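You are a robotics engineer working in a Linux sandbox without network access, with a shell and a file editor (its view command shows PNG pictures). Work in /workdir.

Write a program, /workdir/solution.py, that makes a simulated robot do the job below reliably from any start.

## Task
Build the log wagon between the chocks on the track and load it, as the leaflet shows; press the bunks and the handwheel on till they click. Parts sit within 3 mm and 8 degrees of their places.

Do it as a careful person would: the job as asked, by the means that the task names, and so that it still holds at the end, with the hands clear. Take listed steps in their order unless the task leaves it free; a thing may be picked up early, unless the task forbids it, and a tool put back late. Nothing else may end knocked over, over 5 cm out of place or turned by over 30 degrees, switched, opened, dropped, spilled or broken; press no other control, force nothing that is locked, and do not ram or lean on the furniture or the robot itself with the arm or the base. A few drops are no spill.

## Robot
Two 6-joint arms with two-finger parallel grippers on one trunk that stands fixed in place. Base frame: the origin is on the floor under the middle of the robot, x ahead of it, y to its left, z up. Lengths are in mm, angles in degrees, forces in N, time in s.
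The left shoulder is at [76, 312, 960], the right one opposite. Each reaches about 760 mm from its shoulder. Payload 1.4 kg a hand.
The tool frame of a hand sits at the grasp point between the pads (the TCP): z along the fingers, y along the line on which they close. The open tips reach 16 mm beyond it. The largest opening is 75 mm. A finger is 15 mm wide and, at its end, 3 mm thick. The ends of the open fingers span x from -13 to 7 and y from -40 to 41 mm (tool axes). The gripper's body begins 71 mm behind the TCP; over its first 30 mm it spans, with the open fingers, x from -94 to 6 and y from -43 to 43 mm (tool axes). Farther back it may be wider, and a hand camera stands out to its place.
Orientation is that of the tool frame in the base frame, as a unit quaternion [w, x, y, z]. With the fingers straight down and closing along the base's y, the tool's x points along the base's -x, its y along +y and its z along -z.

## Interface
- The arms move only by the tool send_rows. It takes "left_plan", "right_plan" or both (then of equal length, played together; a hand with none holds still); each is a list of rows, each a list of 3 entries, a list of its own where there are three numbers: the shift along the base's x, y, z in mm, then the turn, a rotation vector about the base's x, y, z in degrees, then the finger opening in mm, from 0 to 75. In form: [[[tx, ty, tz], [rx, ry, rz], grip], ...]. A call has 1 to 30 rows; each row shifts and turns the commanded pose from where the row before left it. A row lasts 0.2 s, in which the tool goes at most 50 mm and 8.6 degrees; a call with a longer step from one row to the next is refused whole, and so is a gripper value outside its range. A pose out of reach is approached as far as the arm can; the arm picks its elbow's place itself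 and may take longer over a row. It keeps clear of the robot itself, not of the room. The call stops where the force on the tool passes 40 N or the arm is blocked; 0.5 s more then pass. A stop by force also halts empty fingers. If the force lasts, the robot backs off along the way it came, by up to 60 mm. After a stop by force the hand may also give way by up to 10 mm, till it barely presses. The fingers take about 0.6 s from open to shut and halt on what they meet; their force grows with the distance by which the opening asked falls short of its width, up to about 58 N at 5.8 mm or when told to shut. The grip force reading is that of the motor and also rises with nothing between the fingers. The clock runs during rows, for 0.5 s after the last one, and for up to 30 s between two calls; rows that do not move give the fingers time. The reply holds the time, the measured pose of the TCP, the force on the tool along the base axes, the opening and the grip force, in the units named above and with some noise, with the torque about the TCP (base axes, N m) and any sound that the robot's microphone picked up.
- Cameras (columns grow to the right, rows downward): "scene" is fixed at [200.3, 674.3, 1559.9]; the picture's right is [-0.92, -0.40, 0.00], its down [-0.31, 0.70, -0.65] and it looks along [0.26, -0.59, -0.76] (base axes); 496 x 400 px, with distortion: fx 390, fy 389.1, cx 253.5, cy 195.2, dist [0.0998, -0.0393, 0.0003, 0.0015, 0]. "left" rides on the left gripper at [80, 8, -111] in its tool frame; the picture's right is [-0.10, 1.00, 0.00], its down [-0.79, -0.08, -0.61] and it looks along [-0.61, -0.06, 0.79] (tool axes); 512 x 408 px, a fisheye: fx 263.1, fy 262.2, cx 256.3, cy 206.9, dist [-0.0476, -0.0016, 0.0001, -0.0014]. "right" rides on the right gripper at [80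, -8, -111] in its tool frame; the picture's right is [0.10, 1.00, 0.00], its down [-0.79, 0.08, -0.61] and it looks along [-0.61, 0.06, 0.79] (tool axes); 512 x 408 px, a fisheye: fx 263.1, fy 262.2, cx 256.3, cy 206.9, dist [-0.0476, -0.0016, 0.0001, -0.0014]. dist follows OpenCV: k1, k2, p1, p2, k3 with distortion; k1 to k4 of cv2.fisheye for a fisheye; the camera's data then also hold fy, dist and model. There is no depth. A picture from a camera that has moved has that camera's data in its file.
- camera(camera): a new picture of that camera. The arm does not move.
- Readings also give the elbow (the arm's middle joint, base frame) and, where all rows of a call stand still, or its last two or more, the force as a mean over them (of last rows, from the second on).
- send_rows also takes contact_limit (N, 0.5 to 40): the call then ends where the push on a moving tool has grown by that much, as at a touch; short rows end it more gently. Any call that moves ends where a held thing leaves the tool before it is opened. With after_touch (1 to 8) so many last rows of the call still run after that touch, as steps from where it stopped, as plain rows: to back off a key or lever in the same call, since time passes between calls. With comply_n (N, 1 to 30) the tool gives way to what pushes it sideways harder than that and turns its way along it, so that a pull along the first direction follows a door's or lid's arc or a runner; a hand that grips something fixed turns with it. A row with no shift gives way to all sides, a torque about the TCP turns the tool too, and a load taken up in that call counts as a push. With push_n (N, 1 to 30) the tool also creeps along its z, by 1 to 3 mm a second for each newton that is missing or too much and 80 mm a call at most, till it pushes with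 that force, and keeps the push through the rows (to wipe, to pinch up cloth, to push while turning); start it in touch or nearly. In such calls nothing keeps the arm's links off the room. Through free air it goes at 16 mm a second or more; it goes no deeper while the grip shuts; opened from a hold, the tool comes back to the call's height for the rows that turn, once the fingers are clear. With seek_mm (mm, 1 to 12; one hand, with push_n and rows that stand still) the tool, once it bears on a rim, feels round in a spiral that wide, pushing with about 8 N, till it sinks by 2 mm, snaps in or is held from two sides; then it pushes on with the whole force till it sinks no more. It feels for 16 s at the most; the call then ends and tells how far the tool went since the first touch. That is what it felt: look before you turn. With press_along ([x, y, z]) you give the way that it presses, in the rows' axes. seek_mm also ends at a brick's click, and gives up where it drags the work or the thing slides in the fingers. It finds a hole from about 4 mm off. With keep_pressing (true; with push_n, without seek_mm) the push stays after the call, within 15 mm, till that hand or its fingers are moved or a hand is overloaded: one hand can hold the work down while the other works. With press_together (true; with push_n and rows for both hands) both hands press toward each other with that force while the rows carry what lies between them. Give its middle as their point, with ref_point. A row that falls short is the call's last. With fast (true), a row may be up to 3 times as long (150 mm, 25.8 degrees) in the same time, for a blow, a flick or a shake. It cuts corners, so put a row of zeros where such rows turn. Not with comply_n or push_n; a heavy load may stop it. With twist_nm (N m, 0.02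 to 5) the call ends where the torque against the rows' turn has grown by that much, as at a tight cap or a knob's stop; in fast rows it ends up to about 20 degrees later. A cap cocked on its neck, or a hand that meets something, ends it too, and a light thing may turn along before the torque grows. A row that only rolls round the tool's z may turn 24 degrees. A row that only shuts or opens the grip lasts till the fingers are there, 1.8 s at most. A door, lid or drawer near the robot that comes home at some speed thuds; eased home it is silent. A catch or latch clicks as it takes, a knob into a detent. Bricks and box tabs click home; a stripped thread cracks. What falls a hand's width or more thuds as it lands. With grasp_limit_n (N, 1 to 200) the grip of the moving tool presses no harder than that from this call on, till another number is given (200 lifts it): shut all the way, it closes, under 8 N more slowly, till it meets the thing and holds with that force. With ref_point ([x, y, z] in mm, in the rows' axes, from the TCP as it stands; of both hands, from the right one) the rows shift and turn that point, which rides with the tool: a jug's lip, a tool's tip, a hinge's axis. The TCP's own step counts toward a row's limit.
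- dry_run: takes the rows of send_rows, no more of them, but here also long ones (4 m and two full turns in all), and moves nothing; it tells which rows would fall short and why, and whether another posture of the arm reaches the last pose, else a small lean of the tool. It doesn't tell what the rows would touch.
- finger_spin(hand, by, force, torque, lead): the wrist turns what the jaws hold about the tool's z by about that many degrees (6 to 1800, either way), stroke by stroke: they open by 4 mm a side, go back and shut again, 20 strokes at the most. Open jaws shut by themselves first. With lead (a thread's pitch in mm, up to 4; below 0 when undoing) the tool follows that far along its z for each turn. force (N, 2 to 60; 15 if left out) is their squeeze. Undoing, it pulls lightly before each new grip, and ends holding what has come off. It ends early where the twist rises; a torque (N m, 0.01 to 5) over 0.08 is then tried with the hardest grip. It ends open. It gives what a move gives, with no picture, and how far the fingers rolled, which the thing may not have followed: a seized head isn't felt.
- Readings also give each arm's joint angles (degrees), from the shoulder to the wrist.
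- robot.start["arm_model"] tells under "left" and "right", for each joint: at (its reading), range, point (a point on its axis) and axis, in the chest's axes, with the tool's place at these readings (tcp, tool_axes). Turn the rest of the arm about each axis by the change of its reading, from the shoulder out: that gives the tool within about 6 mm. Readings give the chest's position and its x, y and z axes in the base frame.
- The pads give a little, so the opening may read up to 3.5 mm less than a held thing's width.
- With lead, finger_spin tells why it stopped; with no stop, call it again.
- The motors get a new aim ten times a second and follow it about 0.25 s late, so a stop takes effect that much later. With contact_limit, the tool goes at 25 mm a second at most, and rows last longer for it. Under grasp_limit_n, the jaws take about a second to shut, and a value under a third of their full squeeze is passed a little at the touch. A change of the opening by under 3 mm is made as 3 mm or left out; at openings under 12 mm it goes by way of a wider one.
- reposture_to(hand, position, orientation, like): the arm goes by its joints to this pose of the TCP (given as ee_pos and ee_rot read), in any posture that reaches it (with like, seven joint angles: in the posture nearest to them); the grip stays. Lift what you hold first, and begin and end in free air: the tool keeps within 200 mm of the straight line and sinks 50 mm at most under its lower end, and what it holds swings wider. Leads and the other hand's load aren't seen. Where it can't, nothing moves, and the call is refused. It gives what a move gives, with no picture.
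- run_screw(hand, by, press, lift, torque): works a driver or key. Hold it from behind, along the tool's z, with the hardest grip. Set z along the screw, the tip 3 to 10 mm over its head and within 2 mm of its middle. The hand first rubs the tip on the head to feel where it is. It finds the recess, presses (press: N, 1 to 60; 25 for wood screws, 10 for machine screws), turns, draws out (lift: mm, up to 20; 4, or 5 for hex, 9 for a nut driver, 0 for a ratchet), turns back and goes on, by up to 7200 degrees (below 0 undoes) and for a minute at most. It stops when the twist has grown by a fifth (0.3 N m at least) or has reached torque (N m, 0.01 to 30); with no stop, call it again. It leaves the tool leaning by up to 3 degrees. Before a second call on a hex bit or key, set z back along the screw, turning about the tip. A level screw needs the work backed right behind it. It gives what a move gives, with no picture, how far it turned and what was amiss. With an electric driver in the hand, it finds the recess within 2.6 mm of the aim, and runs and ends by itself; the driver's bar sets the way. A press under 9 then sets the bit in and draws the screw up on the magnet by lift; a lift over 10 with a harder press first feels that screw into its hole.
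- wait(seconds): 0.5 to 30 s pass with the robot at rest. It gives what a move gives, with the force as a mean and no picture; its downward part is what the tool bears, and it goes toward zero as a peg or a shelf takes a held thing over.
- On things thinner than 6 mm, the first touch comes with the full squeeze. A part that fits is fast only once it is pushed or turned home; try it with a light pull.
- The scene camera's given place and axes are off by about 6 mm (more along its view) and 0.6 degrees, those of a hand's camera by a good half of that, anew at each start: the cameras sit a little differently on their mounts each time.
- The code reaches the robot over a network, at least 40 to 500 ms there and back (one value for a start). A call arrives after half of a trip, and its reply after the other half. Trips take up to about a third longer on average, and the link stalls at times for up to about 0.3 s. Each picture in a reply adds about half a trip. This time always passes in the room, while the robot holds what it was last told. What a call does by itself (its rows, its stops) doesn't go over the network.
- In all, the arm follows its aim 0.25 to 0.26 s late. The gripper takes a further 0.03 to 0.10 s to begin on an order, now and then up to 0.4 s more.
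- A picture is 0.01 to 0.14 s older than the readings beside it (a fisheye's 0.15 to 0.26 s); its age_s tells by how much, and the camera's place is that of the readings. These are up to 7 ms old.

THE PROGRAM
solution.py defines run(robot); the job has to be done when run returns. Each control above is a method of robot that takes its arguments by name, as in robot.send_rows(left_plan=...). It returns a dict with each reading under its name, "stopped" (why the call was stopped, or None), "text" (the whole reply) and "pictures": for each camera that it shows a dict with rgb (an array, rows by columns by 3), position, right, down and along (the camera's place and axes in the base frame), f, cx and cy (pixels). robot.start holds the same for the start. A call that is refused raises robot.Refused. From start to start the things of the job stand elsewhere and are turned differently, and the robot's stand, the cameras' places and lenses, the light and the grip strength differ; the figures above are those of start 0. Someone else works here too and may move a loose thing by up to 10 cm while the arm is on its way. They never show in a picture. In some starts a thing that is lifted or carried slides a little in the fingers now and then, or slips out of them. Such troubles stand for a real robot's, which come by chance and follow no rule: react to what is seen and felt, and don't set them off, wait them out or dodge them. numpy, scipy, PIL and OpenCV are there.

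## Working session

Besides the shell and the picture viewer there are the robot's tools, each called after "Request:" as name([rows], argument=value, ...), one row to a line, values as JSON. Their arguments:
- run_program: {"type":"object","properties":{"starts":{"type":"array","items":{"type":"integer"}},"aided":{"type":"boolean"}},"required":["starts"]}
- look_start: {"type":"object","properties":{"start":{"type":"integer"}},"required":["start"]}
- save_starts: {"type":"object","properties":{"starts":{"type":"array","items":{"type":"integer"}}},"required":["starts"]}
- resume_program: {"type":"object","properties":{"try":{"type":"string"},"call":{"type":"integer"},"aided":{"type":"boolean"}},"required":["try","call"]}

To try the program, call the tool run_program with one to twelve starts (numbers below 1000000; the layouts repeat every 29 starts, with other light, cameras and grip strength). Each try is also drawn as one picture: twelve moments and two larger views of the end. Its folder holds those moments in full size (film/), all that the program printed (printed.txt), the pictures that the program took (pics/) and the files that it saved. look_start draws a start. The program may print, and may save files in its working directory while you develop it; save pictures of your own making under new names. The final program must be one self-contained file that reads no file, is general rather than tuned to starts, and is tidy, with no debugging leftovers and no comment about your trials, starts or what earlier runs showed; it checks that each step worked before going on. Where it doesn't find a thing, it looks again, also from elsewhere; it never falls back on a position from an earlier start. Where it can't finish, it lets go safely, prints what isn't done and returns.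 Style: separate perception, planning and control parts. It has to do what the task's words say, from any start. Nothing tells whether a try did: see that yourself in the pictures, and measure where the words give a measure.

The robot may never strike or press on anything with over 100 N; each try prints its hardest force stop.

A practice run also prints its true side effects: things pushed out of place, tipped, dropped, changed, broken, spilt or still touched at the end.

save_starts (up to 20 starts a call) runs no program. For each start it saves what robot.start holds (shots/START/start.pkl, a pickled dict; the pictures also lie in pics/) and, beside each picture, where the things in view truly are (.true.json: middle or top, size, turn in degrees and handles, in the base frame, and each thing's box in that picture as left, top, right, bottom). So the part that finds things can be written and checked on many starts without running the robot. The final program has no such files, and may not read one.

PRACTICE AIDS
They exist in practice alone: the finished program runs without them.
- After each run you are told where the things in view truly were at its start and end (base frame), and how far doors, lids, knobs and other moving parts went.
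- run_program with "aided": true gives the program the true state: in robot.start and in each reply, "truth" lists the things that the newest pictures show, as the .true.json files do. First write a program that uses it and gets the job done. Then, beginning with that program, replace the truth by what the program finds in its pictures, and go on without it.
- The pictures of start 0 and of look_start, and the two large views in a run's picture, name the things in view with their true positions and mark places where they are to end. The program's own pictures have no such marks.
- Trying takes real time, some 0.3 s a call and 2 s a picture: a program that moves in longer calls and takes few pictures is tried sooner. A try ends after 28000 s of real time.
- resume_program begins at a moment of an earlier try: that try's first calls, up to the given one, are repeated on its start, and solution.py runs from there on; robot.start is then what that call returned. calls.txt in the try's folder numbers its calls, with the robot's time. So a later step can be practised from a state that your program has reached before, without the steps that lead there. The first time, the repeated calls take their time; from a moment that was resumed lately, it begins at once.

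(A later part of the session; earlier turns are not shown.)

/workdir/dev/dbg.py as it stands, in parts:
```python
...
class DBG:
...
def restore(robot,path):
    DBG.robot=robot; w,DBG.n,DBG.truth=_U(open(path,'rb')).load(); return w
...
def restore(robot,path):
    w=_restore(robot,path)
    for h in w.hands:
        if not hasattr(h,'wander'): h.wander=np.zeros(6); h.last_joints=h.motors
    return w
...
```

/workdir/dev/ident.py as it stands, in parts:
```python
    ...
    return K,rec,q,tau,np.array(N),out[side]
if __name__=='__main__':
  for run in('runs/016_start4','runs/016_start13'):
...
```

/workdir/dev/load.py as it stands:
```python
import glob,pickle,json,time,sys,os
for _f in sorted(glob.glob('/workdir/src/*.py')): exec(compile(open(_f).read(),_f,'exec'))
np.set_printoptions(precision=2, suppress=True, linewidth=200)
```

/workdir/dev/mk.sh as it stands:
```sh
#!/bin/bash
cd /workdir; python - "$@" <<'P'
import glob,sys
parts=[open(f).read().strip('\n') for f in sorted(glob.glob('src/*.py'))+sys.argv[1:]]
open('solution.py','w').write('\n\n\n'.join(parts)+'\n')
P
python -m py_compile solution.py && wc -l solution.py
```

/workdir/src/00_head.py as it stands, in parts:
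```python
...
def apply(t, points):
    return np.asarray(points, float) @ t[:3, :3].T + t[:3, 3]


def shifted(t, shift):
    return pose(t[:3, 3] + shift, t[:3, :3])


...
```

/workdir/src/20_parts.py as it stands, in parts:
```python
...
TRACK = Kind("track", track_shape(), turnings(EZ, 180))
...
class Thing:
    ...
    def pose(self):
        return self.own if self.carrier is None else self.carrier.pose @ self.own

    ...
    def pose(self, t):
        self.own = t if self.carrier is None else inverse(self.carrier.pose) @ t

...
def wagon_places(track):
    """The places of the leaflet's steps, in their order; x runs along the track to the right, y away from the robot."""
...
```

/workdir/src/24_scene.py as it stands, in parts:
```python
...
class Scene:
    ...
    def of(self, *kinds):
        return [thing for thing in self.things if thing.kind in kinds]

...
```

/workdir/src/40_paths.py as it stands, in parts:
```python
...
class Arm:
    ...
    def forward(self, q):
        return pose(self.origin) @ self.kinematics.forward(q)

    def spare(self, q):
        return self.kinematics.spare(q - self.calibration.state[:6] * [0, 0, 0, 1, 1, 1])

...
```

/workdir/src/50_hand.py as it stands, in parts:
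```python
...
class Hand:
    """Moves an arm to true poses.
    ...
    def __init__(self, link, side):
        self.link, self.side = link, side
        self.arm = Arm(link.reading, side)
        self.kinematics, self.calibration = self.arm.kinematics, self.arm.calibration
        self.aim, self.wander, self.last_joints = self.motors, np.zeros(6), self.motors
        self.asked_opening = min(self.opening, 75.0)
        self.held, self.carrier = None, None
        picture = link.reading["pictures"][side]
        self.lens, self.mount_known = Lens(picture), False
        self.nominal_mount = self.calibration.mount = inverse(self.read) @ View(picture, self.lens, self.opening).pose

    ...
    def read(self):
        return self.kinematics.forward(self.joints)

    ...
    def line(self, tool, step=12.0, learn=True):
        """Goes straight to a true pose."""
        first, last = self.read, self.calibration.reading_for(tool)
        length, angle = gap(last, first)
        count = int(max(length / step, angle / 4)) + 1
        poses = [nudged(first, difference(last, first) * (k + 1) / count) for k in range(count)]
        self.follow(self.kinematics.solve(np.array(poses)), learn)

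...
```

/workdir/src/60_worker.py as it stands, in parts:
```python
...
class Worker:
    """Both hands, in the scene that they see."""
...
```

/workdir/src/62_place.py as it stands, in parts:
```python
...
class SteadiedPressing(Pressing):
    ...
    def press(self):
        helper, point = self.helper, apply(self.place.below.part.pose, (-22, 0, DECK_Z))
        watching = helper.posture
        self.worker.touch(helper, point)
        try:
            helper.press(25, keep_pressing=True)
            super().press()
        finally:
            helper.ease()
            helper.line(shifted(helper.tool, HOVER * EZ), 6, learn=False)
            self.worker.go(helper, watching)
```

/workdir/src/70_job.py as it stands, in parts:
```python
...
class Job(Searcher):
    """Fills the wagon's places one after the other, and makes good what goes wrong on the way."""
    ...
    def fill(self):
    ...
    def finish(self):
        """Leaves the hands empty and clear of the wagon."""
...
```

Request:
run_program(starts=[0,3,7,8,10,11,14,22,23,24,26,28])

```text
start 0: the program ran to its end; ended at 145 s after 56 calls; force stops 0; side effects: none; picture: runs/035_start0/film.png
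truly, at the start (base frame, mm): wheelset middle [405.0, -97.0, 764.0], turned -116.0 degrees; wheelset middle [468.0, -175.0, 768.0], turned -89.0 degrees; wagon frame middle [511.0, 404.0, 785.0], turned 5.0 degrees; knuckle coupler middle [551.0, 319.0, 756.0], turned -85.0 degrees; knuckle coupler middle [700.0, 369.0, 748.0], turned 62.0 degrees; stake middle [398.0, 305.0, 783.0], turned -85.0 degrees; stake middle [434.0, 308.0, 783.0], turned -85.0 degrees; stake middle [471.0, 311.0, 783.0], turned -85.0 degrees; stake middle [508.0, 315.0, 783.0], turned -85.0 degrees; log middle [664.0, -186.0, 765.0], turned -89.0 degrees; log middle [608.0, -187.0, 765.0], turned -89.0 degrees; log middle [552.0, -187.0, 765.0], turned -89.0 degrees; log bunk middle [469.0, -229.0, 757.0], turned -89.0 degrees; log bunk middle [433.0, -271.0, 757.0], turned -93.0 degrees; brake handwheel middle [751.0, 352.0, 748.0], turned -46.0 degrees; wagon frame board middle [515.0, 364.0, 752.0], turned -85.0 degrees
truly, at the end (base frame, mm): wheelset middle [405.0, -97.0, 764.0], turned -116.0 degrees; wheelset middle [468.0, -175.0, 768.0], turned -89.0 degrees; wagon frame middle [511.0, 404.0, 785.0], turned 5.0 degrees; knuckle coupler middle [700.0, 369.0, 748.0], turned 62.0 degrees; log middle [664.0, -186.0, 765.0], turned -89.0 degrees; log middle [608.0, -187.0, 765.0], turned -89.0 degrees; log middle [552.0, -187.0, 765.0], turned -89.0 degrees; log bunk middle [469.0, -229.0, 757.0], turned -89.0 degrees; log bunk middle [433.0, -271.0, 757.0], turned -93.0 degrees; brake handwheel middle [751.0, 352.0, 748.0], turned -46.0 degrees; wheel and log board middle [550.0, -188.0, 748.0], turned -89.0 degrees; chocked track middle [585.0, 100.0, 758.0], turned -90.0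 degrees; wagon leaflet middle [817.0, 64.0, 875.0], turned -89.0 degrees; wagon frame board middle [515.0, 364.0, 752.0], turned -85.0 degrees; yellow duster middle [654.0, -412.0, 765.0], its own corners [[638.0, -449.0, 743.0], [530.0, -430.0, 747.0], [612.0, -416.0, 794.0], [772.0, -448.0, 744.0]], 27% lying open
calls 56 19 cpu 59 wall -514

start 3: the program ran to its end; ended at 139 s after 56 calls; force stops 0; side effects: none; picture: runs/035_start3/film.png
truly, at the start (base frame, mm): wheelset middle [393.0, -135.0, 764.0], turned 67.0 degrees; wheelset middle [462.0, -210.0, 768.0], turned -88.0 degrees; wagon frame middle [527.0, 367.0, 785.0], turned -2.0 degrees; knuckle coupler middle [573.0, 291.0, 756.0], turned 164.0 degrees; knuckle coupler middle [786.0, 347.0, 748.0], turned 69.0 degrees; stake middle [401.0, 284.0, 783.0], turned -92.0 degrees; stake middle [438.0, 283.0, 783.0], turned -92.0 degrees; stake middle [475.0, 281.0, 783.0], turned -92.0 degrees; stake middle [512.0, 280.0, 783.0], turned -92.0 degrees; log middle [658.0, -217.0, 765.0], turned -88.0 degrees; log middle [604.0, -289.0, 765.0], turned 90.0 degrees; log middle [546.0, -221.0, 765.0], turned -88.0 degrees; log bunk middle [464.0, -264.0, 757.0], turned -88.0 degrees; log bunk middle [431.0, -349.0, 755.0], turned 168.0 degrees; brake handwheel middle [700.0, 243.0, 748.0], turned -175.0 degrees; wagon frame board middle [525.0, 327.0, 752.0], turned -92.0 degrees
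truly, at the end (base frame, mm): wheelset middle [393.0, -135.0, 764.0], turned 67.0 degrees; wheelset middle [462.0, -210.0, 768.0], turned -88.0 degrees; wagon frame middle [527.0, 367.0, 785.0], turned -2.0 degrees; knuckle coupler middle [573.0, 291.0, 756.0], turned 164.0 degrees; knuckle coupler middle [786.0, 347.0, 748.0], turned 69.0 degrees; stake middle [512.0, 280.0, 783.0], turned -92.0 degrees; log middle [658.0, -217.0, 765.0], turned -88.0 degrees; log middle [604.0, -289.0, 765.0], turned 90.0 degrees; log middle [546.0, -221.0, 765.0], turned -88.0 degrees; log bunk middle [464.0, -264.0, 757.0], turned -88.0 degrees; log bunk middle [431.0, -349.0, 755.0], turned 168.0 degrees; brake handwheel middle [700.0, 243.0, 748.0], turned -175.0 degrees; wheel and log board middle [544.0, -221.0, 748.0], turned -88.0 degrees; chocked track middle [585.0, 50.0, 758.0], turned -90.0 degrees; wagon leaflet middle [822.0, -12.0, 875.0], turned -89.0 degrees; wagon frame board middle [525.0, 327.0, 752.0], turned -92.0 degrees
calls 56 19 cpu 59 wall -572

start 7: the program ran to its end; ended at 139 s after 55 calls; force stops 0; side effects: none; picture: runs/035_start7/film.png
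truly, at the start (base frame, mm): wheelset middle [455.0, -58.0, 768.0], turned -93.0 degrees; wheelset middle [466.0, -119.0, 768.0], turned -88.0 degrees; wagon frame middle [545.0, 455.0, 785.0], turned 0.0 degrees; knuckle coupler middle [574.0, 341.0, 756.0], turned -118.0 degrees; knuckle coupler middle [798.0, 365.0, 748.0], turned -78.0 degrees; stake middle [423.0, 367.0, 783.0], turned -90.0 degrees; stake middle [460.0, 367.0, 783.0], turned -90.0 degrees; stake middle [497.0, 367.0, 783.0], turned -90.0 degrees; stake middle [534.0, 367.0, 783.0], turned -90.0 degrees; log middle [647.0, -142.0, 765.0], turned -93.0 degrees; log middle [591.0, -140.0, 765.0], turned -93.0 degrees; log middle [535.0, -137.0, 765.0], turned -93.0 degrees; log bunk middle [450.0, -174.0, 757.0], turned -93.0 degrees; log bunk middle [448.0, -222.0, 757.0], turned -93.0 degrees; brake handwheel middle [631.0, 375.0, 756.0], turned 55.0 degrees; wheel and log board middle [533.0, -137.0, 748.0], turned -93.0 degrees
truly, at the end (base frame, mm): wheelset middle [455.0, -58.0, 768.0], turned -93.0 degrees; wheelset middle [466.0, -119.0, 768.0], turned -88.0 degrees; wagon frame middle [545.0, 455.0, 785.0], turned 0.0 degrees; knuckle coupler middle [574.0, 341.0, 756.0], turned -118.0 degrees; knuckle coupler middle [798.0, 365.0, 748.0], turned -78.0 degrees; stake middle [423.0, 367.0, 783.0], turned -90.0 degrees; stake middle [460.0, 367.0, 783.0], turned -90.0 degrees; stake middle [497.0, 367.0, 783.0], turned -90.0 degrees; stake middle [534.0, 367.0, 783.0], turned -90.0 degrees; log middle [647.0, -142.0, 765.0], turned -93.0 degrees; log middle [591.0, -140.0, 765.0], turned -93.0 degrees; log middle [535.0, -137.0, 765.0], turned -93.0 degrees; log bunk middle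 [450.0, -174.0, 757.0], turned -93.0 degrees; log bunk middle [448.0, -222.0, 757.0], turned -93.0 degrees; brake handwheel middle [631.0, 375.0, 756.0], turned 55.0 degrees; wheel and log board middle [533.0, -137.0, 748.0], turned -93.0 degrees
calls 55 19 cpu 59 wall -469

start 8: the program ran to its end; ended at 153 s after 56 calls; force stops 0; side effects: none; picture: runs/035_start8/film.png
truly, at the start (base frame, mm): wheelset middle [384.0, -173.0, 768.0], turned -34.0 degrees; wheelset middle [411.0, -254.0, 768.0], turned -93.0 degrees; wagon frame middle [478.0, 315.0, 785.0], turned 0.0 degrees; knuckle coupler middle [510.0, 227.0, 756.0], turned -90.0 degrees; knuckle coupler middle [763.0, 221.0, 748.0], turned -70.0 degrees; stake middle [356.0, 227.0, 783.0], turned -90.0 degrees; stake middle [393.0, 227.0, 783.0], turned -90.0 degrees; stake middle [430.0, 227.0, 783.0], turned -90.0 degrees; stake middle [467.0, 227.0, 783.0], turned -90.0 degrees; log middle [606.0, -278.0, 765.0], turned -93.0 degrees; log middle [550.0, -275.0, 765.0], turned -93.0 degrees; log middle [494.0, -272.0, 765.0], turned -93.0 degrees; log bunk middle [408.0, -308.0, 757.0], turned -93.0 degrees; log bunk middle [368.0, -389.0, 751.0], turned -97.0 degrees; brake handwheel middle [694.0, 248.0, 748.0], turned 66.0 degrees; chocked track middle [535.0, 0.0, 758.0], turned -90.0 degrees
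truly, at the end (base frame, mm): wheelset middle [384.0, -173.0, 768.0], turned -34.0 degrees; wheelset middle [411.0, -254.0, 768.0], turned -93.0 degrees; wagon frame middle [478.0, 315.0, 785.0], turned 0.0 degrees; knuckle coupler middle [763.0, 221.0, 748.0], turned -70.0 degrees; stake middle [356.0, 227.0, 783.0], turned -90.0 degrees; log middle [606.0, -278.0, 765.0], turned -93.0 degrees; log middle [550.0, -275.0, 765.0], turned -93.0 degrees; log middle [494.0, -272.0, 765.0], turned -93.0 degrees; log bunk middle [408.0, -308.0, 757.0], turned -93.0 degrees; log bunk middle [368.0, -389.0, 751.0], turned -97.0 degrees; brake handwheel middle [694.0, 248.0, 748.0], turned 66.0 degrees; wheel and log board middle [492.0, -272.0, 748.0], turned -93.0 degrees; chocked track middle [535.0, 0.0, 758.0], turned -90.0 degrees; wagon leaflet middle [768.0, -38.0, 875.0], turned -87.0 degrees; wagon frame board middle [478.0, 275.0, 752.0], turned -90.0 degrees; yellow duster middle [604.0, -513.0, 765.0], its own corners [[588.0, -549.0, 743.0], [480.0, -530.0, 747.0], [562.0, -517.0, 794.0], [722.0, -549.0, 744.0]], 27% lying open
calls 56 19 cpu 67 wall -614

start 10: the program ran to its end; ended at 156 s after 58 calls; force stops 0; side effects: none; picture: runs/035_start10/film.png
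truly, at the start (base frame, mm): wheelset middle [468.0, -58.0, 764.0], turned -158.0 degrees; wheelset middle [458.0, -162.0, 768.0], turned -94.0 degrees; wagon frame middle [535.0, 418.0, 785.0], turned -7.0 degrees; knuckle coupler middle [557.0, 327.0, 756.0], turned -97.0 degrees; knuckle coupler middle [622.0, 309.0, 756.0], turned 129.0 degrees; stake middle [403.0, 344.0, 783.0], turned -97.0 degrees; stake middle [440.0, 340.0, 783.0], turned -97.0 degrees; stake middle [477.0, 336.0, 783.0], turned -97.0 degrees; stake middle [514.0, 331.0, 783.0], turned -97.0 degrees; log middle [652.0, -189.0, 765.0], turned -94.0 degrees; log middle [596.0, -185.0, 765.0], turned -94.0 degrees; log middle [541.0, -181.0, 765.0], turned -94.0 degrees; log bunk middle [377.0, -110.0, 751.0], turned 171.0 degrees; log bunk middle [451.0, -264.0, 757.0], turned -94.0 degrees; brake handwheel middle [791.0, 355.0, 748.0], turned 89.0 degrees; wagon frame board middle [530.0, 378.0, 752.0], turned -97.0 degrees
truly, at the end (base frame, mm): wheelset middle [468.0, -58.0, 764.0], turned -158.0 degrees; wheelset middle [458.0, -162.0, 768.0], turned -94.0 degrees; wagon frame middle [535.0, 418.0, 785.0], turned -7.0 degrees; knuckle coupler middle [557.0, 327.0, 756.0], turned -97.0 degrees; knuckle coupler middle [622.0, 309.0, 756.0], turned 129.0 degrees; stake middle [403.0, 344.0, 783.0], turned -97.0 degrees; stake middle [440.0, 340.0, 783.0], turned -97.0 degrees; stake middle [477.0, 336.0, 783.0], turned -97.0 degrees; stake middle [514.0, 331.0, 783.0], turned -97.0 degrees; log middle [652.0, -189.0, 765.0], turned -94.0 degrees; log middle [596.0, -185.0, 765.0], turned -94.0 degrees; log middle [541.0, -181.0, 765.0], turned -94.0 degrees; log bunk middle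 [451.0, -264.0, 757.0], turned -94.0 degrees; brake handwheel middle [791.0, 355.0, 748.0], turned 89.0 degrees; wheel and log board middle [539.0, -181.0, 748.0], turned -94.0 degrees; chocked track middle [585.0, 100.0, 758.0], turned -90.0 degrees
calls 58 19 cpu 57 wall -522

start 11: the program ran to its end; ended at 144 s after 56 calls; force stops 0; side effects: none; picture: runs/035_start11/film.png
truly, at the start (base frame, mm): wheelset middle [397.0, -181.0, 764.0], turned -73.0 degrees; wheelset middle [412.0, -270.0, 764.0], turned 106.0 degrees; wagon frame middle [528.0, 364.0, 785.0], turned -8.0 degrees; knuckle coupler middle [442.0, 260.0, 756.0], turned 175.0 degrees; knuckle coupler middle [763.0, 291.0, 748.0], turned -74.0 degrees; stake middle [395.0, 294.0, 783.0], turned -98.0 degrees; stake middle [432.0, 289.0, 783.0], turned -98.0 degrees; stake middle [468.0, 284.0, 783.0], turned -98.0 degrees; stake middle [505.0, 279.0, 783.0], turned -98.0 degrees; log middle [665.0, -234.0, 765.0], turned -87.0 degrees; log middle [609.0, -237.0, 765.0], turned -87.0 degrees; log middle [553.0, -240.0, 765.0], turned -87.0 degrees; log bunk middle [450.0, -101.0, 749.0], turned -83.0 degrees; log bunk middle [473.0, -332.0, 757.0], turned -87.0 degrees; brake handwheel middle [701.0, 314.0, 748.0], turned -105.0 degrees; wheel and log board middle [551.0, -240.0, 748.0], turned -87.0 degrees
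truly, at the end (base frame, mm): wheelset middle [397.0, -181.0, 764.0], turned -73.0 degrees; wagon frame middle [528.0, 364.0, 785.0], turned -8.0 degrees; knuckle coupler middle [442.0, 260.0, 756.0], turned 175.0 degrees; knuckle coupler middle [763.0, 291.0, 748.0], turned -74.0 degrees; stake middle [395.0, 294.0, 783.0], turned -98.0 degrees; stake middle [432.0, 289.0, 783.0], turned -98.0 degrees; stake middle [468.0, 284.0, 783.0], turned -98.0 degrees; stake middle [505.0, 279.0, 783.0], turned -98.0 degrees; log middle [665.0, -234.0, 765.0], turned -87.0 degrees; log middle [609.0, -237.0, 765.0], turned -87.0 degrees; log middle [553.0, -240.0, 765.0], turned -87.0 degrees; log bunk middle [450.0, -101.0, 749.0], turned -83.0 degrees; log bunk middle [473.0, -332.0, 757.0], turned -87.0 degrees; brake handwheel middle [701.0, 314.0, 748.0], turned -105.0 degrees; wheel and log board middle [551.0, -240.0, 748.0], turned -87.0 degrees; chocked track middle [585.0, 50.0, 758.0], turned -90.0 degrees
calls 56 19 cpu 62 wall -566

start 14: the program ran to its end; ended at 151 s after 55 calls; force stops 0; side effects: none; picture: runs/035_start14/film.png
truly, at the start (base frame, mm): wheelset middle [394.0, 2.0, 764.0], turned 47.0 degrees; wheelset middle [386.0, -96.0, 768.0], turned -127.0 degrees; wagon frame middle [495.0, 455.0, 785.0], turned 0.0 degrees; knuckle coupler middle [502.0, 335.0, 756.0], turned 177.0 degrees; knuckle coupler middle [763.0, 411.0, 748.0], turned -2.0 degrees; stake middle [373.0, 367.0, 783.0], turned -90.0 degrees; stake middle [410.0, 367.0, 783.0], turned -90.0 degrees; stake middle [447.0, 367.0, 783.0], turned -90.0 degrees; stake middle [484.0, 367.0, 783.0], turned -90.0 degrees; log middle [603.0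, -119.0, 765.0], turned -88.0 degrees; log middle [547.0, -120.0, 765.0], turned -88.0 degrees; log middle [492.0, -122.0, 765.0], turned -88.0 degrees; log bunk middle [409.0, -164.0, 757.0], turned -88.0 degrees; log bunk middle [389.0, -245.0, 755.0], turned -177.0 degrees; brake handwheel middle [598.0, 388.0, 756.0], turned 75.0 degrees; wagon frame board middle [495.0, 415.0, 752.0], turned -90.0 degrees
truly, at the end (base frame, mm): wheelset middle [394.0, 2.0, 764.0], turned 47.0 degrees; wheelset middle [386.0, -96.0, 768.0], turned -127.0 degrees; wagon frame middle [495.0, 455.0, 785.0], turned 0.0 degrees; knuckle coupler middle [502.0, 335.0, 756.0], turned 177.0 degrees; knuckle coupler middle [763.0, 411.0, 748.0], turned -2.0 degrees; log middle [603.0, -119.0, 765.0], turned -88.0 degrees; log middle [547.0, -120.0, 765.0], turned -88.0 degrees; log middle [492.0, -122.0, 765.0], turned -88.0 degrees; log bunk middle [409.0, -164.0, 757.0], turned -88.0 degrees; log bunk middle [389.0, -245.0, 755.0], turned -177.0 degrees; brake handwheel middle [598.0, 388.0, 756.0], turned 75.0 degrees; wheel and log board middle [489.0, -122.0, 748.0], turned -88.0 degrees; chocked track middle [535.0, 150.0, 758.0], turned -90.0 degrees; wagon frame board middle [495.0, 415.0, 752.0], turned -90.0 degrees; wagon leaflet middle [774.0, 115.0, 875.0], turned -87.0 degrees; yellow duster middle [604.0, -362.0, 765.0], its own corners [[588.0, -399.0, 743.0], [480.0, -380.0, 747.0], [562.0, -366.0, 794.0], [722.0, -398.0, 744.0]], 27% lying open
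calls 55 19 cpu 65 wall -468

start 22: the program ran to its end; ended at 153 s after 55 calls; force stops 0; side effects: none; picture: runs/035_start22/film.png
truly, at the start (base frame, mm): wheelset middle [347.0, -14.0, 764.0], turned 155.0 degrees; wheelset middle [393.0, -112.0, 768.0], turned -92.0 degrees; wagon frame middle [498.0, 467.0, 785.0], turned 4.0 degrees; knuckle coupler middle [539.0, 371.0, 756.0], turned 71.0 degrees; knuckle coupler middle [605.0, 317.0, 748.0], turned -16.0 degrees; stake middle [382.0, 371.0, 783.0], turned -86.0 degrees; stake middle [419.0, 373.0, 783.0], turned -86.0 degrees; stake middle [456.0, 376.0, 783.0], turned -86.0 degrees; stake middle [493.0, 378.0, 783.0], turned -86.0 degrees; log middle [589.0, -134.0, 765.0], turned -92.0 degrees; log middle [533.0, -132.0, 765.0], turned -92.0 degrees; log middle [477.0, -130.0, 765.0], turned -92.0 degrees; log bunk middle [391.0, -166.0, 757.0], turned -92.0 degrees; log bunk middle [362.0, -243.0, 756.0], turned -26.0 degrees; brake handwheel middle [796.0, 385.0, 748.0], turned -2.0 degrees; wagon frame board middle [500.0, 427.0, 752.0], turned -86.0 degrees
truly, at the end (base frame, mm): wheelset middle [347.0, -14.0, 764.0], turned 155.0 degrees; wheelset middle [393.0, -112.0, 768.0], turned -92.0 degrees; wagon frame middle [498.0, 467.0, 785.0], turned 4.0 degrees; knuckle coupler middle [539.0, 371.0, 756.0], turned 71.0 degrees; knuckle coupler middle [605.0, 317.0, 748.0], turned -16.0 degrees; stake middle [493.0, 378.0, 783.0], turned -86.0 degrees; log middle [589.0, -134.0, 765.0], turned -92.0 degrees; log middle [533.0, -132.0, 765.0], turned -92.0 degrees; log middle [477.0, -130.0, 765.0], turned -92.0 degrees; log bunk middle [391.0, -166.0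, 757.0], turned -92.0 degrees; log bunk middle [362.0, -243.0, 756.0], turned -26.0 degrees; brake handwheel middle [796.0, 385.0, 748.0], turned -2.0 degrees; wheel and log board middle [475.0, -130.0, 748.0], turned -92.0 degrees; chocked track middle [535.0, 150.0, 758.0], turned -90.0 degrees; wagon leaflet middle [775.0, 49.0, 875.0], turned -96.0 degrees; wagon frame board middle [500.0, 427.0, 752.0], turned -86.0 degrees
calls 55 19 cpu 59 wall -467

start 23: the program ran to its end; ended at 143 s after 56 calls; force stops 0; side effects: none; picture: runs/035_start23/film.png
truly, at the start (base frame, mm): wheelset middle [414.0, -152.0, 760.0], turned 99.0 degrees; wheelset middle [463.0, -261.0, 768.0], turned -90.0 degrees; wagon frame middle [530.0, 302.0, 785.0], turned -1.0 degrees; knuckle coupler middle [525.0, 182.0, 756.0], turned -23.0 degrees; knuckle coupler middle [788.0, 208.0, 748.0], turned 149.0 degrees; stake middle [406.0, 217.0, 783.0], turned -91.0 degrees; stake middle [443.0, 216.0, 783.0], turned -91.0 degrees; stake middle [480.0, 215.0, 783.0], turned -91.0 degrees; stake middle [517.0, 214.0, 783.0], turned -91.0 degrees; log middle [659.0, -275.0, 765.0], turned -90.0 degrees; log middle [603.0, -275.0, 765.0], turned -90.0 degrees; log middle [547.0, -275.0, 765.0], turned -90.0 degrees; log bunk middle [463.0, -315.0, 757.0], turned -90.0 degrees; log bunk middle [488.0, -390.0, 756.0], turned 16.0 degrees; brake handwheel middle [669.0, 206.0, 756.0], turned -97.0 degrees; wheel and log board middle [545.0, -275.0, 748.0], turned -90.0 degrees
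truly, at the end (base frame, mm): wheelset middle [414.0, -152.0, 760.0], turned 99.0 degrees; wheelset middle [463.0, -261.0, 768.0], turned -90.0 degrees; wagon frame middle [530.0, 302.0, 785.0], turned -1.0 degrees; knuckle coupler middle [525.0, 182.0, 756.0], turned -23.0 degrees; knuckle coupler middle [788.0, 208.0, 748.0], turned 149.0 degrees; log middle [659.0, -275.0, 765.0], turned -90.0 degrees; log middle [603.0, -275.0, 765.0], turned -90.0 degrees; log middle [547.0, -275.0, 765.0], turned -90.0 degrees; log bunk middle [463.0, -315.0, 757.0], turned -90.0 degrees; log bunk middle [488.0, -390.0, 756.0], turned 16.0 degrees; brake handwheel middle [669.0, 206.0, 756.0], turned -97.0 degrees; wheel and log board middle [545.0, -275.0, 748.0], turned -90.0 degrees; chocked track middle [585.0, 0.0, 758.0], turned -90.0 degrees; wagon leaflet middle [814.0, -50.0, 875.0], turned -92.0 degrees; wagon frame board middle [529.0, 262.0, 752.0], turned -91.0 degrees; yellow duster middle [654.0, -513.0, 765.0], its own corners [[638.0, -549.0, 743.0], [530.0, -530.0, 747.0], [612.0, -517.0, 794.0], [772.0, -549.0, 744.0]], 27% lying open
calls 56 19 cpu 65 wall -610

start 24: the program ran to its end; ended at 135 s after 55 calls; force stops 0; side effects: none; picture: runs/035_start24/film.png
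truly, at the start (base frame, mm): wheelset middle [417.0, -25.0, 764.0], turned -129.0 degrees; wheelset middle [447.0, -132.0, 768.0], turned -86.0 degrees; wagon frame middle [526.0, 453.0, 785.0], turned 0.0 degrees; knuckle coupler middle [557.0, 365.0, 756.0], turned -90.0 degrees; knuckle coupler middle [776.0, 391.0, 748.0], turned -51.0 degrees; stake middle [403.0, 366.0, 783.0], turned -90.0 degrees; stake middle [440.0, 365.0, 783.0], turned -90.0 degrees; stake middle [477.0, 365.0, 783.0], turned -90.0 degrees; stake middle [514.0, 365.0, 783.0], turned -90.0 degrees; log middle [644.0, -132.0, 765.0], turned -86.0 degrees; log middle [588.0, -136.0, 765.0], turned -86.0 degrees; log middle [532.0, -140.0, 765.0], turned -86.0 degrees; log bunk middle [451.0, -186.0, 757.0], turned -86.0 degrees; log bunk middle [454.0, -234.0, 757.0], turned -86.0 degrees; brake handwheel middle [702.0, 370.0, 748.0], turned -144.0 degrees; wheel and log board middle [530.0, -140.0, 748.0], turned -86.0 degrees
truly, at the end (base frame, mm): wheelset middle [417.0, -25.0, 764.0], turned -129.0 degrees; wheelset middle [447.0, -132.0, 768.0], turned -86.0 degrees; wagon frame middle [526.0, 453.0, 785.0], turned 0.0 degrees; knuckle coupler middle [557.0, 365.0, 756.0], turned -90.0 degrees; knuckle coupler middle [776.0, 391.0, 748.0], turned -51.0 degrees; stake middle [403.0, 366.0, 783.0], turned -90.0 degrees; stake middle [440.0, 365.0, 783.0], turned -90.0 degrees; stake middle [477.0, 365.0, 783.0], turned -90.0 degrees; stake middle [514.0, 365.0, 783.0], turned -90.0 degrees; log middle [644.0, -132.0, 765.0], turned -86.0 degrees; log middle [588.0, -136.0, 765.0], turned -86.0 degrees; log middle [532.0, -140.0, 765.0], turned -86.0 degrees; log bunk middle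 [451.0, -186.0, 757.0], turned -86.0 degrees; log bunk middle [454.0, -234.0, 757.0], turned -86.0 degrees; brake handwheel middle [702.0, 370.0, 748.0], turned -144.0 degrees; wheel and log board middle [530.0, -140.0, 748.0], turned -86.0 degrees
calls 55 19 cpu 60 wall -468

start 26: the program ran to its end; ended at 172 s after 56 calls; force stops 0; side effects: none; picture: runs/035_start26/film.png
truly, at the start (base frame, mm): wheelset middle [289.0, -186.0, 768.0], turned -127.0 degrees; wheelset middle [313.0, -261.0, 768.0], turned -90.0 degrees; wagon frame middle [386.0, 319.0, 785.0], turned 2.0 degrees; knuckle coupler middle [420.0, 233.0, 756.0], turned -88.0 degrees; knuckle coupler middle [539.0, 226.0, 754.0], turned -22.0 degrees; stake middle [266.0, 227.0, 783.0], turned -88.0 degrees; stake middle [303.0, 228.0, 783.0], turned -88.0 degrees; stake middle [340.0, 230.0, 783.0], turned -88.0 degrees; stake middle [377.0, 231.0, 783.0], turned -88.0 degrees; log middle [509.0, -275.0, 765.0], turned -90.0 degrees; log middle [453.0, -275.0, 765.0], turned -90.0 degrees; log middle [397.0, -275.0, 765.0], turned -90.0 degrees; log bunk middle [329.0, -379.0, 757.0], turned -4.0 degrees; log bunk middle [239.0, -386.0, 751.0], turned -173.0 degrees; brake handwheel middle [592.0, 203.0, 748.0], turned -94.0 degrees; chocked track middle [435.0, 0.0, 758.0], turned -90.0 degrees
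truly, at the end (base frame, mm): wheelset middle [289.0, -186.0, 768.0], turned -127.0 degrees; wheelset middle [313.0, -261.0, 768.0], turned -90.0 degrees; wagon frame middle [386.0, 319.0, 785.0], turned 2.0 degrees; knuckle coupler middle [420.0, 233.0, 756.0], turned -88.0 degrees; knuckle coupler middle [539.0, 226.0, 754.0], turned -22.0 degrees; stake middle [266.0, 227.0, 783.0], turned -88.0 degrees; stake middle [303.0, 228.0, 783.0], turned -88.0 degrees; stake middle [340.0, 230.0, 783.0], turned -88.0 degrees; stake middle [377.0, 231.0, 783.0], turned -88.0 degrees; log middle [509.0, -275.0, 765.0], turned -90.0 degrees; log middle [453.0, -275.0, 765.0], turned -90.0 degrees; log middle [397.0, -275.0, 765.0], turned -90.0 degrees; log bunk middle [329.0, -379.0, 757.0], turned -4.0 degrees; log bunk middle [239.0, -386.0, 751.0], turned -173.0 degrees; brake handwheel middle [592.0, 203.0, 748.0], turned -94.0 degrees; wheel and log board middle [395.0, -275.0, 748.0], turned -90.0 degrees
calls 56 19 cpu 58 wall -516

start 28: the program ran to its end; ended at 156 s after 57 calls; force stops 0; side effects: none; picture: runs/035_start28/film.png
truly, at the start (base frame, mm): wheelset middle [273.0, -214.0, 768.0], turned 117.0 degrees; wheelset middle [312.0, -296.0, 768.0], turned -88.0 degrees; wagon frame middle [385.0, 296.0, 785.0], turned 3.0 degrees; knuckle coupler middle [422.0, 211.0, 756.0], turned -87.0 degrees; knuckle coupler middle [687.0, 250.0, 748.0], turned -25.0 degrees; stake middle [268.0, 202.0, 783.0], turned -87.0 degrees; stake middle [305.0, 204.0, 783.0], turned -87.0 degrees; stake middle [342.0, 206.0, 783.0], turned -87.0 degrees; stake middle [379.0, 208.0, 783.0], turned -87.0 degrees; log middle [508.0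, -304.0, 765.0], turned -88.0 degrees; log middle [452.0, -306.0, 765.0], turned -88.0 degrees; log middle [396.0, -307.0, 765.0], turned -88.0 degrees; log bunk middle [314.0, -350.0, 757.0], turned -88.0 degrees; log bunk middle [225.0, -327.0, 751.0], turned 13.0 degrees; brake handwheel middle [528.0, 198.0, 756.0], turned -88.0 degrees; chocked track middle [435.0, 0.0, 758.0], turned -90.0 degrees
truly, at the end (base frame, mm): wheelset middle [273.0, -214.0, 768.0], turned 117.0 degrees; wheelset middle [312.0, -296.0, 768.0], turned -88.0 degrees; wagon frame middle [385.0, 296.0, 785.0], turned 3.0 degrees; knuckle coupler middle [422.0, 211.0, 756.0], turned -87.0 degrees; knuckle coupler middle [687.0, 250.0, 748.0], turned -25.0 degrees; stake middle [268.0, 202.0, 783.0], turned -87.0 degrees; stake middle [305.0, 204.0, 783.0], turned -87.0 degrees; stake middle [342.0, 206.0, 783.0], turned -87.0 degrees; stake middle [379.0, 208.0, 783.0], turned -87.0 degrees; log middle [508.0, -304.0, 765.0], turned -88.0 degrees; log middle [452.0, -306.0, 765.0], turned -88.0 degrees; log middle [396.0, -307.0, 765.0], turned -88.0 degrees; log bunk middle [314.0, -350.0, 757.0], turned -88.0 degrees; brake handwheel middle [528.0, 198.0, 756.0], turned -88.0 degrees; wheel and log board middle [394.0, -307.0, 748.0], turned -88.0 degrees; chocked track middle [435.0, 0.0, 758.0], turned -90.0 degrees
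calls 57 19 cpu 64 wall -490
```

```bash
cd /workdir && cat dev/off.py && for s in 0 3 7 8 10 11 14 22 23 24 26 28; do echo "== $s"; grep -E "THING (coupler|handwheel|bunk|wheelset)" runs/035_start$s/log.txt | cut -c10-110; done | tail -100
```

```text
exec(open('/workdir/dev/data.py').read())
exec(open('/workdir/dev/dbg.py').read())
sys.tracebacklimit=6
print=builtins.print
def say(*a): builtins.print(*a)
def checkpoint(w,name): pass
== 0
THING coupler [549.43 322.76 755.48] yaw -84 [-0.01 -0.    1.  ]
THING coupler [698.79 371.98 747.74] yaw 60 [-0.02 -0.04  1.  ]
THING handwheel [749.87 354.66 748.5 ] yaw 0 [-0.03 -0.    1.  ]
THING bunk [ 430.8  -267.84  756.8 ] yaw 87 [ 0. -0.  1.]
THING bunk [ 467.13 -225.32  756.98] yaw 91 [ 0.01 -0.01  1.  ]
THING wheelset [ 466.67 -171.47  768.17] yaw 91 [-0.01  0.    1.  ]
THING wheelset [402.96 -94.54 763.84] yaw -114 [-0.17  0.2   0.96]
== 3
THING coupler [587.23 285.6  755.75] yaw 164 [0.01 0.01 1.  ]
THING coupler [799.53 341.38 747.84] yaw 68 [-0.01 -0.03  1.  ]
THING handwheel [714.22 238.4  748.52] yaw -134 [ 0.03 -0.03  1.  ]
THING bunk [ 445.38 -353.39  754.93] yaw -12 [-0.01  0.13  0.99]
THING bunk [ 477.86 -268.55  756.86] yaw 92 [ 0.01 -0.    1.  ]
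THING wheelset [ 476.43 -214.67  768.18] yaw 92 [-0.16  0.    0.99]
THING wheelset [ 406.39 -140.1   763.86] yaw -111 [-0.02  0.2   0.98]
== 7
THING coupler [581.77 339.33 755.66] yaw -118 [ 0. -0.  1.]
THING coupler [806.57 363.23 747.4 ] yaw -77 [-0.01  0.02  1.  ]
THING handwheel [637.62 373.31 755.64] yaw -100 [ 0.06 -0.16  0.99]
THING bunk [ 455.5  -222.61  756.81] yaw 87 [0.02 0.   1.  ]
THING bunk [ 457.68 -174.95  756.75] yaw 87 [ 0.01 -0.    1.  ]
THING wheelset [462.89 -59.19 768.57] yaw 88 [0.03 0.01 1.  ]
THING wheelset [ 474.25 -120.13  768.07] yaw 92 [-0.28  0.02  0.96]
== 8
THING coupler [509.43 225.29 755.63] yaw -90 [0.01 0.   1.  ]
THING coupler [762.61 219.6  747.55] yaw -69 [-0.02  0.02  1.  ]
THING handwheel [693.24 246.17 748.81] yaw 86 [-0.01  0.04  1.  ]
THING bunk [ 367.9  -390.63  751.05] yaw 83 [1.   0.   0.02]
THING bunk [ 408.33 -310.3   756.62] yaw 87 [-0. -0.  1.]
THING wheelset [ 411.51 -256.51  768.52] yaw 87 [-0.2  -0.01  0.98]
THING wheelset [ 384.52 -175.89  767.73] yaw 146 [-0.11  0.03  0.99]
== 10
THING coupler [613.14 304.43 755.48] yaw 129 [0.   0.01 1.  ]
THING coupler [547.71 322.85 755.65] yaw -97 [ 0.01 -0.    1.  ]
THING handwheel [781.92 350.38 748.6 ] yaw -133 [ 0.04 -0.02  1.  ]
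THING bunk [ 368.74 -114.58  751.38] yaw -1 [-1.    0.    0.02]
THING bunk [ 442.01 -267.46  756.87] yaw 86 [0.02 0.   1.  ]
THING wheelset [ 448.93 -166.06  768.71] yaw 86 [-0.21  0.    0.98]
THING wheelset [459.43 -62.19 763.05] yaw -153 [-0.01  0.21  0.98]
== 11
THING coupler [440.35 261.06 755.73] yaw 175 [0.02 0.   1.  ]
THING coupler [760.58 292.19 747.87] yaw -73 [-0.03  0.01  1.  ]
THING handwheel [697.98 315.05 749.78] yaw -0 [-0.03 -0.02  1.  ]
THING bunk [ 447.42 -100.33  748.98] yaw -83 [-0.02  0.    1.  ]
THING bunk [ 470.83 -330.5   757.06] yaw 93 [0. 0. 1.]
THING wheelset [ 409.72 -268.6   763.87] yaw -73 [-0.03  0.18  0.98]
THING wheelset [ 394.54 -178.17  761.92] yaw -73 [-0.01  0.2   0.98]
== 14
THING coupler [507.79 333.45 755.56] yaw 176 [0.02 0.02 1.  ]
THING coupler [767.41 409.74 747.38] yaw -3 [-0.01  0.    1.  ]
THING handwheel [603.36 386.71 756.94] yaw 90 [-0.   -0.01  1.  ]
THING bunk [ 393.58 -245.76  755.4 ] yaw 3 [0.02 0.15 0.99]
THING bunk [ 413.3  -165.06  756.88] yaw 91 [0. 0. 1.]
THING wheelset [390.88 -97.2  768.52] yaw 53 [0.   0.01 1.  ]
THING wheelset [398.51   0.53 763.35] yaw -135 [0.13 0.2  0.97]
== 22
THING coupler [537.85 371.13 755.4 ] yaw 71 [-0.01 -0.    1.  ]
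THING coupler [603.98 317.58 747.54] yaw -17 [-0.01 -0.02  1.  ]
THING handwheel [794.58 385.53 748.78] yaw -121 [ 0.   -0.01  1.  ]
THING bunk [ 361.56 -242.09  755.37] yaw -26 [-0.05  0.14  0.99]
THING bunk [ 390.24 -165.17  756.89] yaw 88 [0.01 0.   1.  ]
THING wheelset [ 392.68 -111.39  768.53] yaw 88 [-0.02  0.01  1.  ]
THING wheelset [346.82 -12.58 762.87] yaw 157 [-0.16  0.21  0.96]
== 23
THING coupler [512.5  183.28 755.65] yaw -23 [-0.01 -0.01  1.  ]
THING coupler [775.75 209.08 747.58] yaw 149 [0. 0. 1.]
THING handwheel [656.18 207.85 757.04] yaw 12 [-0.03 -0.01  1.  ]
THING bunk [ 475.86 -388.19  756.04] yaw 16 [0.05 0.16 0.99]
THING bunk [ 450.95 -313.19  756.87] yaw 90 [ 0.02 -0.    1.  ]
THING wheelset [ 451.36 -259.42  767.96] yaw 90 [-0.16  0.01  0.99]
THING wheelset [ 402.22 -150.43  759.46] yaw 99 [0.23 0.   0.97]
== 24
THING coupler [575.12 364.3  755.56] yaw -91 [0. 0. 1.]
THING coupler [793.57 390.17 747.54] yaw -50 [-0.03  0.01  1.  ]
THING handwheel [720.14 369.14 748.79] yaw -0 [-0.04 -0.02  1.  ]
THING bunk [ 472.36 -234.28  756.92] yaw 94 [ 0.01 -0.    1.  ]
THING bunk [ 468.92 -186.49  757.11] yaw 94 [ 0.01 -0.    1.  ]
THING wheelset [ 465.43 -132.68  768.53] yaw 94 [0.25 0.   0.97]
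THING wheelset [435.09 -25.85 763.74] yaw -129 [0.03 0.21 0.98]
== 26
THING coupler [439.81 219.11 755.44] yaw -88 [ 0. -0.  1.]
THING coupler [558.77 212.66 753.82] yaw -22 [-0.3  -0.13  0.95]
THING handwheel [611.36 189.33 749.09] yaw 89 [0.02 0.08 1.  ]
THING bunk [ 258.69 -399.13  751.06] yaw -11 [-1.   -0.    0.01]
THING bunk [ 348.71 -392.64  756.7 ] yaw 176 [-0.02  0.    1.  ]
THING wheelset [ 308.5  -199.89  768.35] yaw 52 [-0.16 -0.02  0.99]
THING wheelset [ 332.8  -275.11  768.81] yaw 90 [-0.04 -0.01  1.  ]
== 28
THING coupler [405.79 207.42 755.99] yaw -87 [0.01 0.   1.  ]
THING coupler [670.8  246.64 747.57] yaw -25 [-0.01 -0.02  1.  ]
THING handwheel [512.34 194.46 757.08] yaw 89 [-0.01  0.02  1.  ]
THING bunk [ 209.14 -330.17  751.04] yaw 174 [-1.  0. -0.]
THING bunk [ 297.68 -352.83  757.16] yaw 92 [-0.02 -0.    1.  ]
THING wheelset [ 296.41 -298.82  768.64] yaw 91 [0.22 0.01 0.97]
THING wheelset [ 257.11 -216.8   767.58] yaw 117 [-0.03  0.    1.  ]
```

```bash
cd /workdir && cat dev/data.py | cut -c1-220 | head -60; ls runs/034_start1 | head -30; ls runs | tr '\n' ' '
```

```text
exec(open('/workdir/dev/load.py').read())
def load_views(path):
    D=pickle.load(open(path,'rb')); V=[]; lens={}
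    for i,d in enumerate(D['views']):
        if d['side'] not in lens: lens[d['side']]=Lens(d['picture'])
        v=View(d['picture'],lens[d['side']],d['opening']); v.pose,v.covariance,v.share,v.mount=d['pose'],d['cov'],d['share'],d['mount']; v.side=d['side']; v.tag=d['tag']; v.i=i; V.append(v)
    return D,V
def upright(v,scale=1.0,gamma=0.8,text=None,dots=()):
    im=v.rgb[:,:,::-1]; im=(255*(im/255.)**gamma).astype(np.uint8)
    im=cv2.resize(cv2.rotate(im,cv2.ROTATE_180),None,fx=scale,fy=scale,interpolation=cv2.INTER_AREA if scale<1 else cv2.INTER_CUBIC)
    for px,col in dots:
        for q in ([511,407]-px+.5)*scale-.5: cv2.circle(im,tuple(np.round(q*16).astype(int)),12,col,-1,cv2.LINE_AA,4)
    cv2.putText(im,str(v.i) if text is None else text,(5,18),0,0.6,(0,255,255),2); return im
def crop(v,centre,half=48,sc=4,gamma=0.7,dots=(),text=None):
    u=np.round(v.project(centre)).astype(int)
    im=cv2.warpAffine(v.rgb[:,:,::-1],np.array([[-sc,0,sc*(u[0]+half)],[0,-sc,sc*(u[1]+half)]],float),(2*half*sc,2*half*sc),flags=cv2.INTER_CUBIC)
    im=(255*(im/255.)**gamma).astype(np.uint8)
    for px,col in dots:
        for q in (u+half-px)*sc: cv2.circle(im,tuple(np.round(q*16).astype(int)),14,col,-1,cv2.LINE_AA,4)
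    cv2.putText(im,str(v.i) if text is None else text,(5,18),0,0.55,(0,255,255),2); return im
def sheet(ims,cols,name='/workdir/v/a.png'):
    ims=list(ims)
    while len(ims)%cols: ims.append(ims[0]*0)
    cv2.imwrite(name,np.vstack([np.hstack(ims[i:i+cols]) for i in range(0,len(ims),cols)]))
KINDS={'wheelset':WHEELSET,'wagon frame':FRAME,'knuckle coupler':COUPLER,'stake':STAKE,'log':LOG,'log bunk':BUNK,'brake handwheel':HANDWHEEL,'chocked track':TRACK,'wagon frame board':FRAME_BOARD,'wheel and log board':LOG
def offset(D): return np.r_[wrapped(D['origin']-[-8.5,-5],50),0]
def truth_things(D):
    out=[]
    for t in D['truth']:
        k=KINDS.get(t['name'])
        if k is None: continue
        h=k.shape.hull; c=(h.min(0)+h.max(0))/2; R=about(EZ,t['yaw'])
        out.append((k,pose(np.array(t['centre'])+offset(D)-R@c,R),t))
    return out
NK={k.name:k for k in list(globals().values()) if isinstance(k,Kind)}
_LENS={}
def wview(run,n,lensrun=None):
    d=pickle.load(open('%s/w/%03d.pkl'%(run,n),'rb')); lr=lensrun or run
    if lr not in _LENS: P=pickle.load(open(lr+'/lens.pkl','rb')); _LENS[lr]={s:(P[s],Lens(P[s])) for s in('left','right')}
    p,lens=_LENS[lr][d['side']]; v=View(dict(p,rgb=d['rgb'] if 'rgb' in d else cv2.imread('%s/pics/%03d_%s.png'%(run,n,d['side']))[:,:,::-1]),lens,d['opening'])
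    v.pose,v.covariance,v.share,v.mount,v.side,v.i=d['pose'],d['cov'],d['share'],d['mount'],d['side'],n; v.screens=Solids(*d['screens'])
    v.things=[Thing(NK[k],t) for k,t,h in d['things']]; v.held=[t for t,(k,_,h) in zip(v.things,d['things']) if h]
    return v
def load_find(path):
    d=pickle.load(open(path,'rb')); run=os.path.dirname(os.path.dirname(path))
    return d,NK[d['kind']],[wview(run,n) for n in d['views']],Solids(*d['others'])
calls.txt
cp_0055.pkl
cp_0109.pkl
cp_0123.pkl
cp_0124.pkl
cp_0139.pkl
cp_0168.pkl
cp_0200.pkl
cp_0269.pkl
cp_0346.pkl
cp_0360.pkl
cp_0386.pkl
cp_0439.pkl
cp_0474.pkl
cp_0499.pkl
cp_0580.pkl
cp_0638.pkl
cp_0729.pkl
cp_0756.pkl
cp_1016.pkl
cp_1325.pkl
f
film
film.png
lens.pkl
log.txt
o
pics
printed.txt
solution.py
002_start1 004_start0 005_start4 006_start4 007_start4 008_start4 009_start4 009_start7 010_start0 010_start1 010_start10 010_start11 010_start2 010_start3 010_start4 010_start5 010_start6 010_start7 010_start8 010_start9 011_start4 012_start4 013_start4 014_start4 015_start4 016_start13 016_start4 017_start13 018_start13 019_start13 020_start13 021_start13 022_start4 023_start4 024_start4 025_start4 026_start4 027_start4 028_start4 029_start4 030_start4 031_start4 032_start4 033_start13 034_start1 034_start13 034_start2 034_start5 034_start6 034_start9 035_start0 035_start10 035_start11 035_start14 035_start22 035_start23 035_start24 035_start26 035_start28 035_start3 035_start7 035_start8 
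```

```bash
cd /workdir && cat dev/load.py | cut -c1-200 && cat > dev/sim.py <<'E'
# offline dry run of the job with perfect hands:  python dev/sim.py RUNDIR/cp.pkl [v]
exec(open('/workdir/dev/off.py').read())
VERB='v' in sys.argv[2:]
LINES=[]
def say(*a):
    s=' '.join(str(x) for x in a)
    if VERB or s.startswith(('PLAN','PRINT','!!')): builtins.print(s[:190],flush=True)
def print(*a): say('PRINT',*a)
def put(hand,q):
    t=hand.kinematics.forward(q); r=hand.link.reading
    r[hand.side+'_ee_pos']=t[:3,3]; x,y,z,w_=Rotation.from_matrix(t[:3,:3]).as_quat(); r[hand.side+'_ee_rot']=[w_,x,y,z]
    hand.last_joints=np.array(q); hand.aim=np.array(q); DBG.n+=1
def follow(self,path,learn=True):
    sp=self.kinematics.spare(np.array(path)).min()
    if sp<-5: say('!! spare %.1f'%sp,self.side)
    put(self,path[-1])
Hand.follow=follow
def glide(self,point,goal,pace=1,push=4):
    self.line(shifted(self.tool,goal-apply(self.tool,point))); return 0.
Hand.glide=glide
def press(self,force,**o): self.link.clicks+= 'keep_pressing' not in o
Hand.press=press; Hand.ease=lambda s:None
def set_opening(self,opening,force=None):
    self.asked_opening=float(opening); self.link.reading[self.side+'_opening']=opening if opening else getattr(DBG,'width',0); DBG.width=0; return self.opening
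Hand.set_opening=set_opening
_take=Worker.take
def take(self,hand,thing,hold,*a):
    hand.set_opening(hold.opening); so=hand.set_opening
    def s2(o,force=None):
        if o==0: DBG.width=hold.grip.width-1.5
        return so(o,force)
    hand.set_opening=s2
    try: return _take(self,hand,thing,hold,*a)
    finally: del hand.set_opening
Worker.take=take
Worker.look=lambda s,*a,**k: []
_face=Worker.face
def face(self,hand,*a,**k):
    r=_face(self,hand,*a,**k)
    if not r: say('!! no view for',hand.side)
    return r
Worker.face=face
_plan_path=plan_path
def plan_path(*a,**k):
    t0=time.process_time(); r=_plan_path(*a,**k)
    if time.process_time()-t0>4: say('!! slow path %.0fs'%(time.process_time()-t0),r is not None)
    return r
Job.work_on=_work_on
def load(path):
    w=restore(None,path)
    if not hasattr(w.scene,'wall'): w.scene.wall=w.scene.of(TRACK)[0].pose[1,3]-617; w.scene.headroom=0
    return w
if __name__=='__main__' and len(sys.argv)>1:
    w=load(sys.argv[1]); t0=time.process_time()
    if not w.places: w.places=wagon_places(w.scene.of(TRACK)[0])
    _t=Job.break_off; DBG.tr=0
    def bo(self):
        DBG.tr+=1
        if DBG.tr>3: raise SystemExit('GIVE UP')
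        _t(self)
    Job.break_off=bo
    w.fill(); Job.break_off=_t; w.finish()
    builtins.print('DONE' if all(p.done for p in w.places) else 'NOT DONE','%.0fs'%(time.process_time()-t0))
E
dev/mk.sh; timeout 500 python dev/sim.py runs/035_start26/cp_survey.pkl 2>&1 | tail -40
```

```text
import glob,pickle,json,time,sys,os
for _f in sorted(glob.glob('/workdir/src/*.py')): exec(compile(open(_f).read(),_f,'exec'))
np.set_printoptions(precision=2, suppress=True, linewidth=200)
2588 solution.py
PLAN left wheelset [ 332.8  -275.11  768.81] right cost 0.1 take [ 0.35 -0.04 -0.94] 22 put [ 0.34 -0.   -0.94] 14 stage None 0.4s
PLAN right wheelset [ 308.5  -199.89  768.35] right cost 0.3 take [ 0.16 -0.1  -0.98] 22 put [ 0.17 -0.   -0.98] 14 stage None 0.3s
PLAN frame [405.16 305.33 785.3 ] left cost 0.1 take [ 0.17  0.   -0.98] 30 put [ 0.   -0.17 -0.98] 22 stage None 0.0s
PLAN left coupler [439.81 219.11 755.44] left cost 2.2 take [ 0.   -0.18 -0.98] 34 put [-0.    0.17 -0.98] 26 stage None 2.9s
PLAN right coupler [558.77 212.66 753.82] left cost 2.7 take [ 0.16 -0.19 -0.97] 34 put [ 0.25 -0.43 -0.87] 30 stage [345.23 -23.81 742.  ] 3.7s
PLAN right coupler [345.22 -23.81 748.  ] right cost 0.7 take [ 0.  0. -1.] 34 put [-0. -0. -1.] 26 stage None 0.2s
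PLAN left bunk [ 348.71 -392.64  756.7 ] right cost 0.4 take [ 0.   -0.34 -0.94] 34 put [ 0.34 -0.   -0.94] 26 stage None 0.1s
PLAN right bunk [ 258.69 -399.13  751.06] right cost 9.5 take [ 0.03 -0.17 -0.98] 30 put [ 0.17  0.84 -0.52] 20 stage [295.23  -3.81 742.  ] 2.4s
PLAN right bunk [295.28  -3.75 749.  ] right cost 0.3 take [ 0.  0. -1.] 34 put [-0. -0. -1.] 26 stage None 0.1s
PLAN handwheel [611.36 189.33 749.09] left cost 1.1 take [ 0.29 -0.43 -0.86] 42 put [-0.1  -0.56 -0.82] 38 stage [345.23 -43.81 742.  ] 0.8s
PLAN handwheel [345.21 -43.8  748.5 ] right cost 0.0 take [ 0.06  0.16 -0.98] 42 put [ 0.06  0.16 -0.98] 34 stage None 0.1s
PLAN far stake of the right bunk [359.99 215.61 782.09] left cost 0.5 take [ 0.37  0.33 -0.87] 24 put [ 0.49 -0.09 -0.87] 16 stage None 0.3s
PLAN far stake of the left bunk [396.65 216.72 781.28] left cost 0.1 take [ 0.19 -0.29 -0.94] 24 put [ 0.06 -0.34 -0.94] 16 stage None 0.3s
PLAN near stake of the right bunk [322.86 214.52 781.6 ] left cost 0.1 take [ 0.13 -0.32 -0.94] 24 put [ 0.06 -0.34 -0.94] 16 stage None 0.2s
PLAN near stake of the left bunk [285.84 213.52 782.07] left cost 0.0 take [ 0.14 -0.11 -0.98] 24 put [-0.   -0.17 -0.98] 16 stage None 0.1s
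PLAN far log [ 472.94 -288.81  764.17] right cost 0.0 take [-0.03  0.18 -0.98] 46 put [-0.    0.17 -0.98] 38 stage None 0.2s
PLAN near log [ 529.3  -288.99  763.82] right cost 4.6 take [-0.03  0.   -1.  ] 46 put [ 0.64 -0.   -0.77] 38 stage None 58.6s
PLAN top log [ 416.75 -288.72  765.44] right cost 0.1 take [ 0.03 -0.17 -0.98] 46 put [-0.    0.17 -0.98] 38 stage None 0.1s
DONE 97s
```

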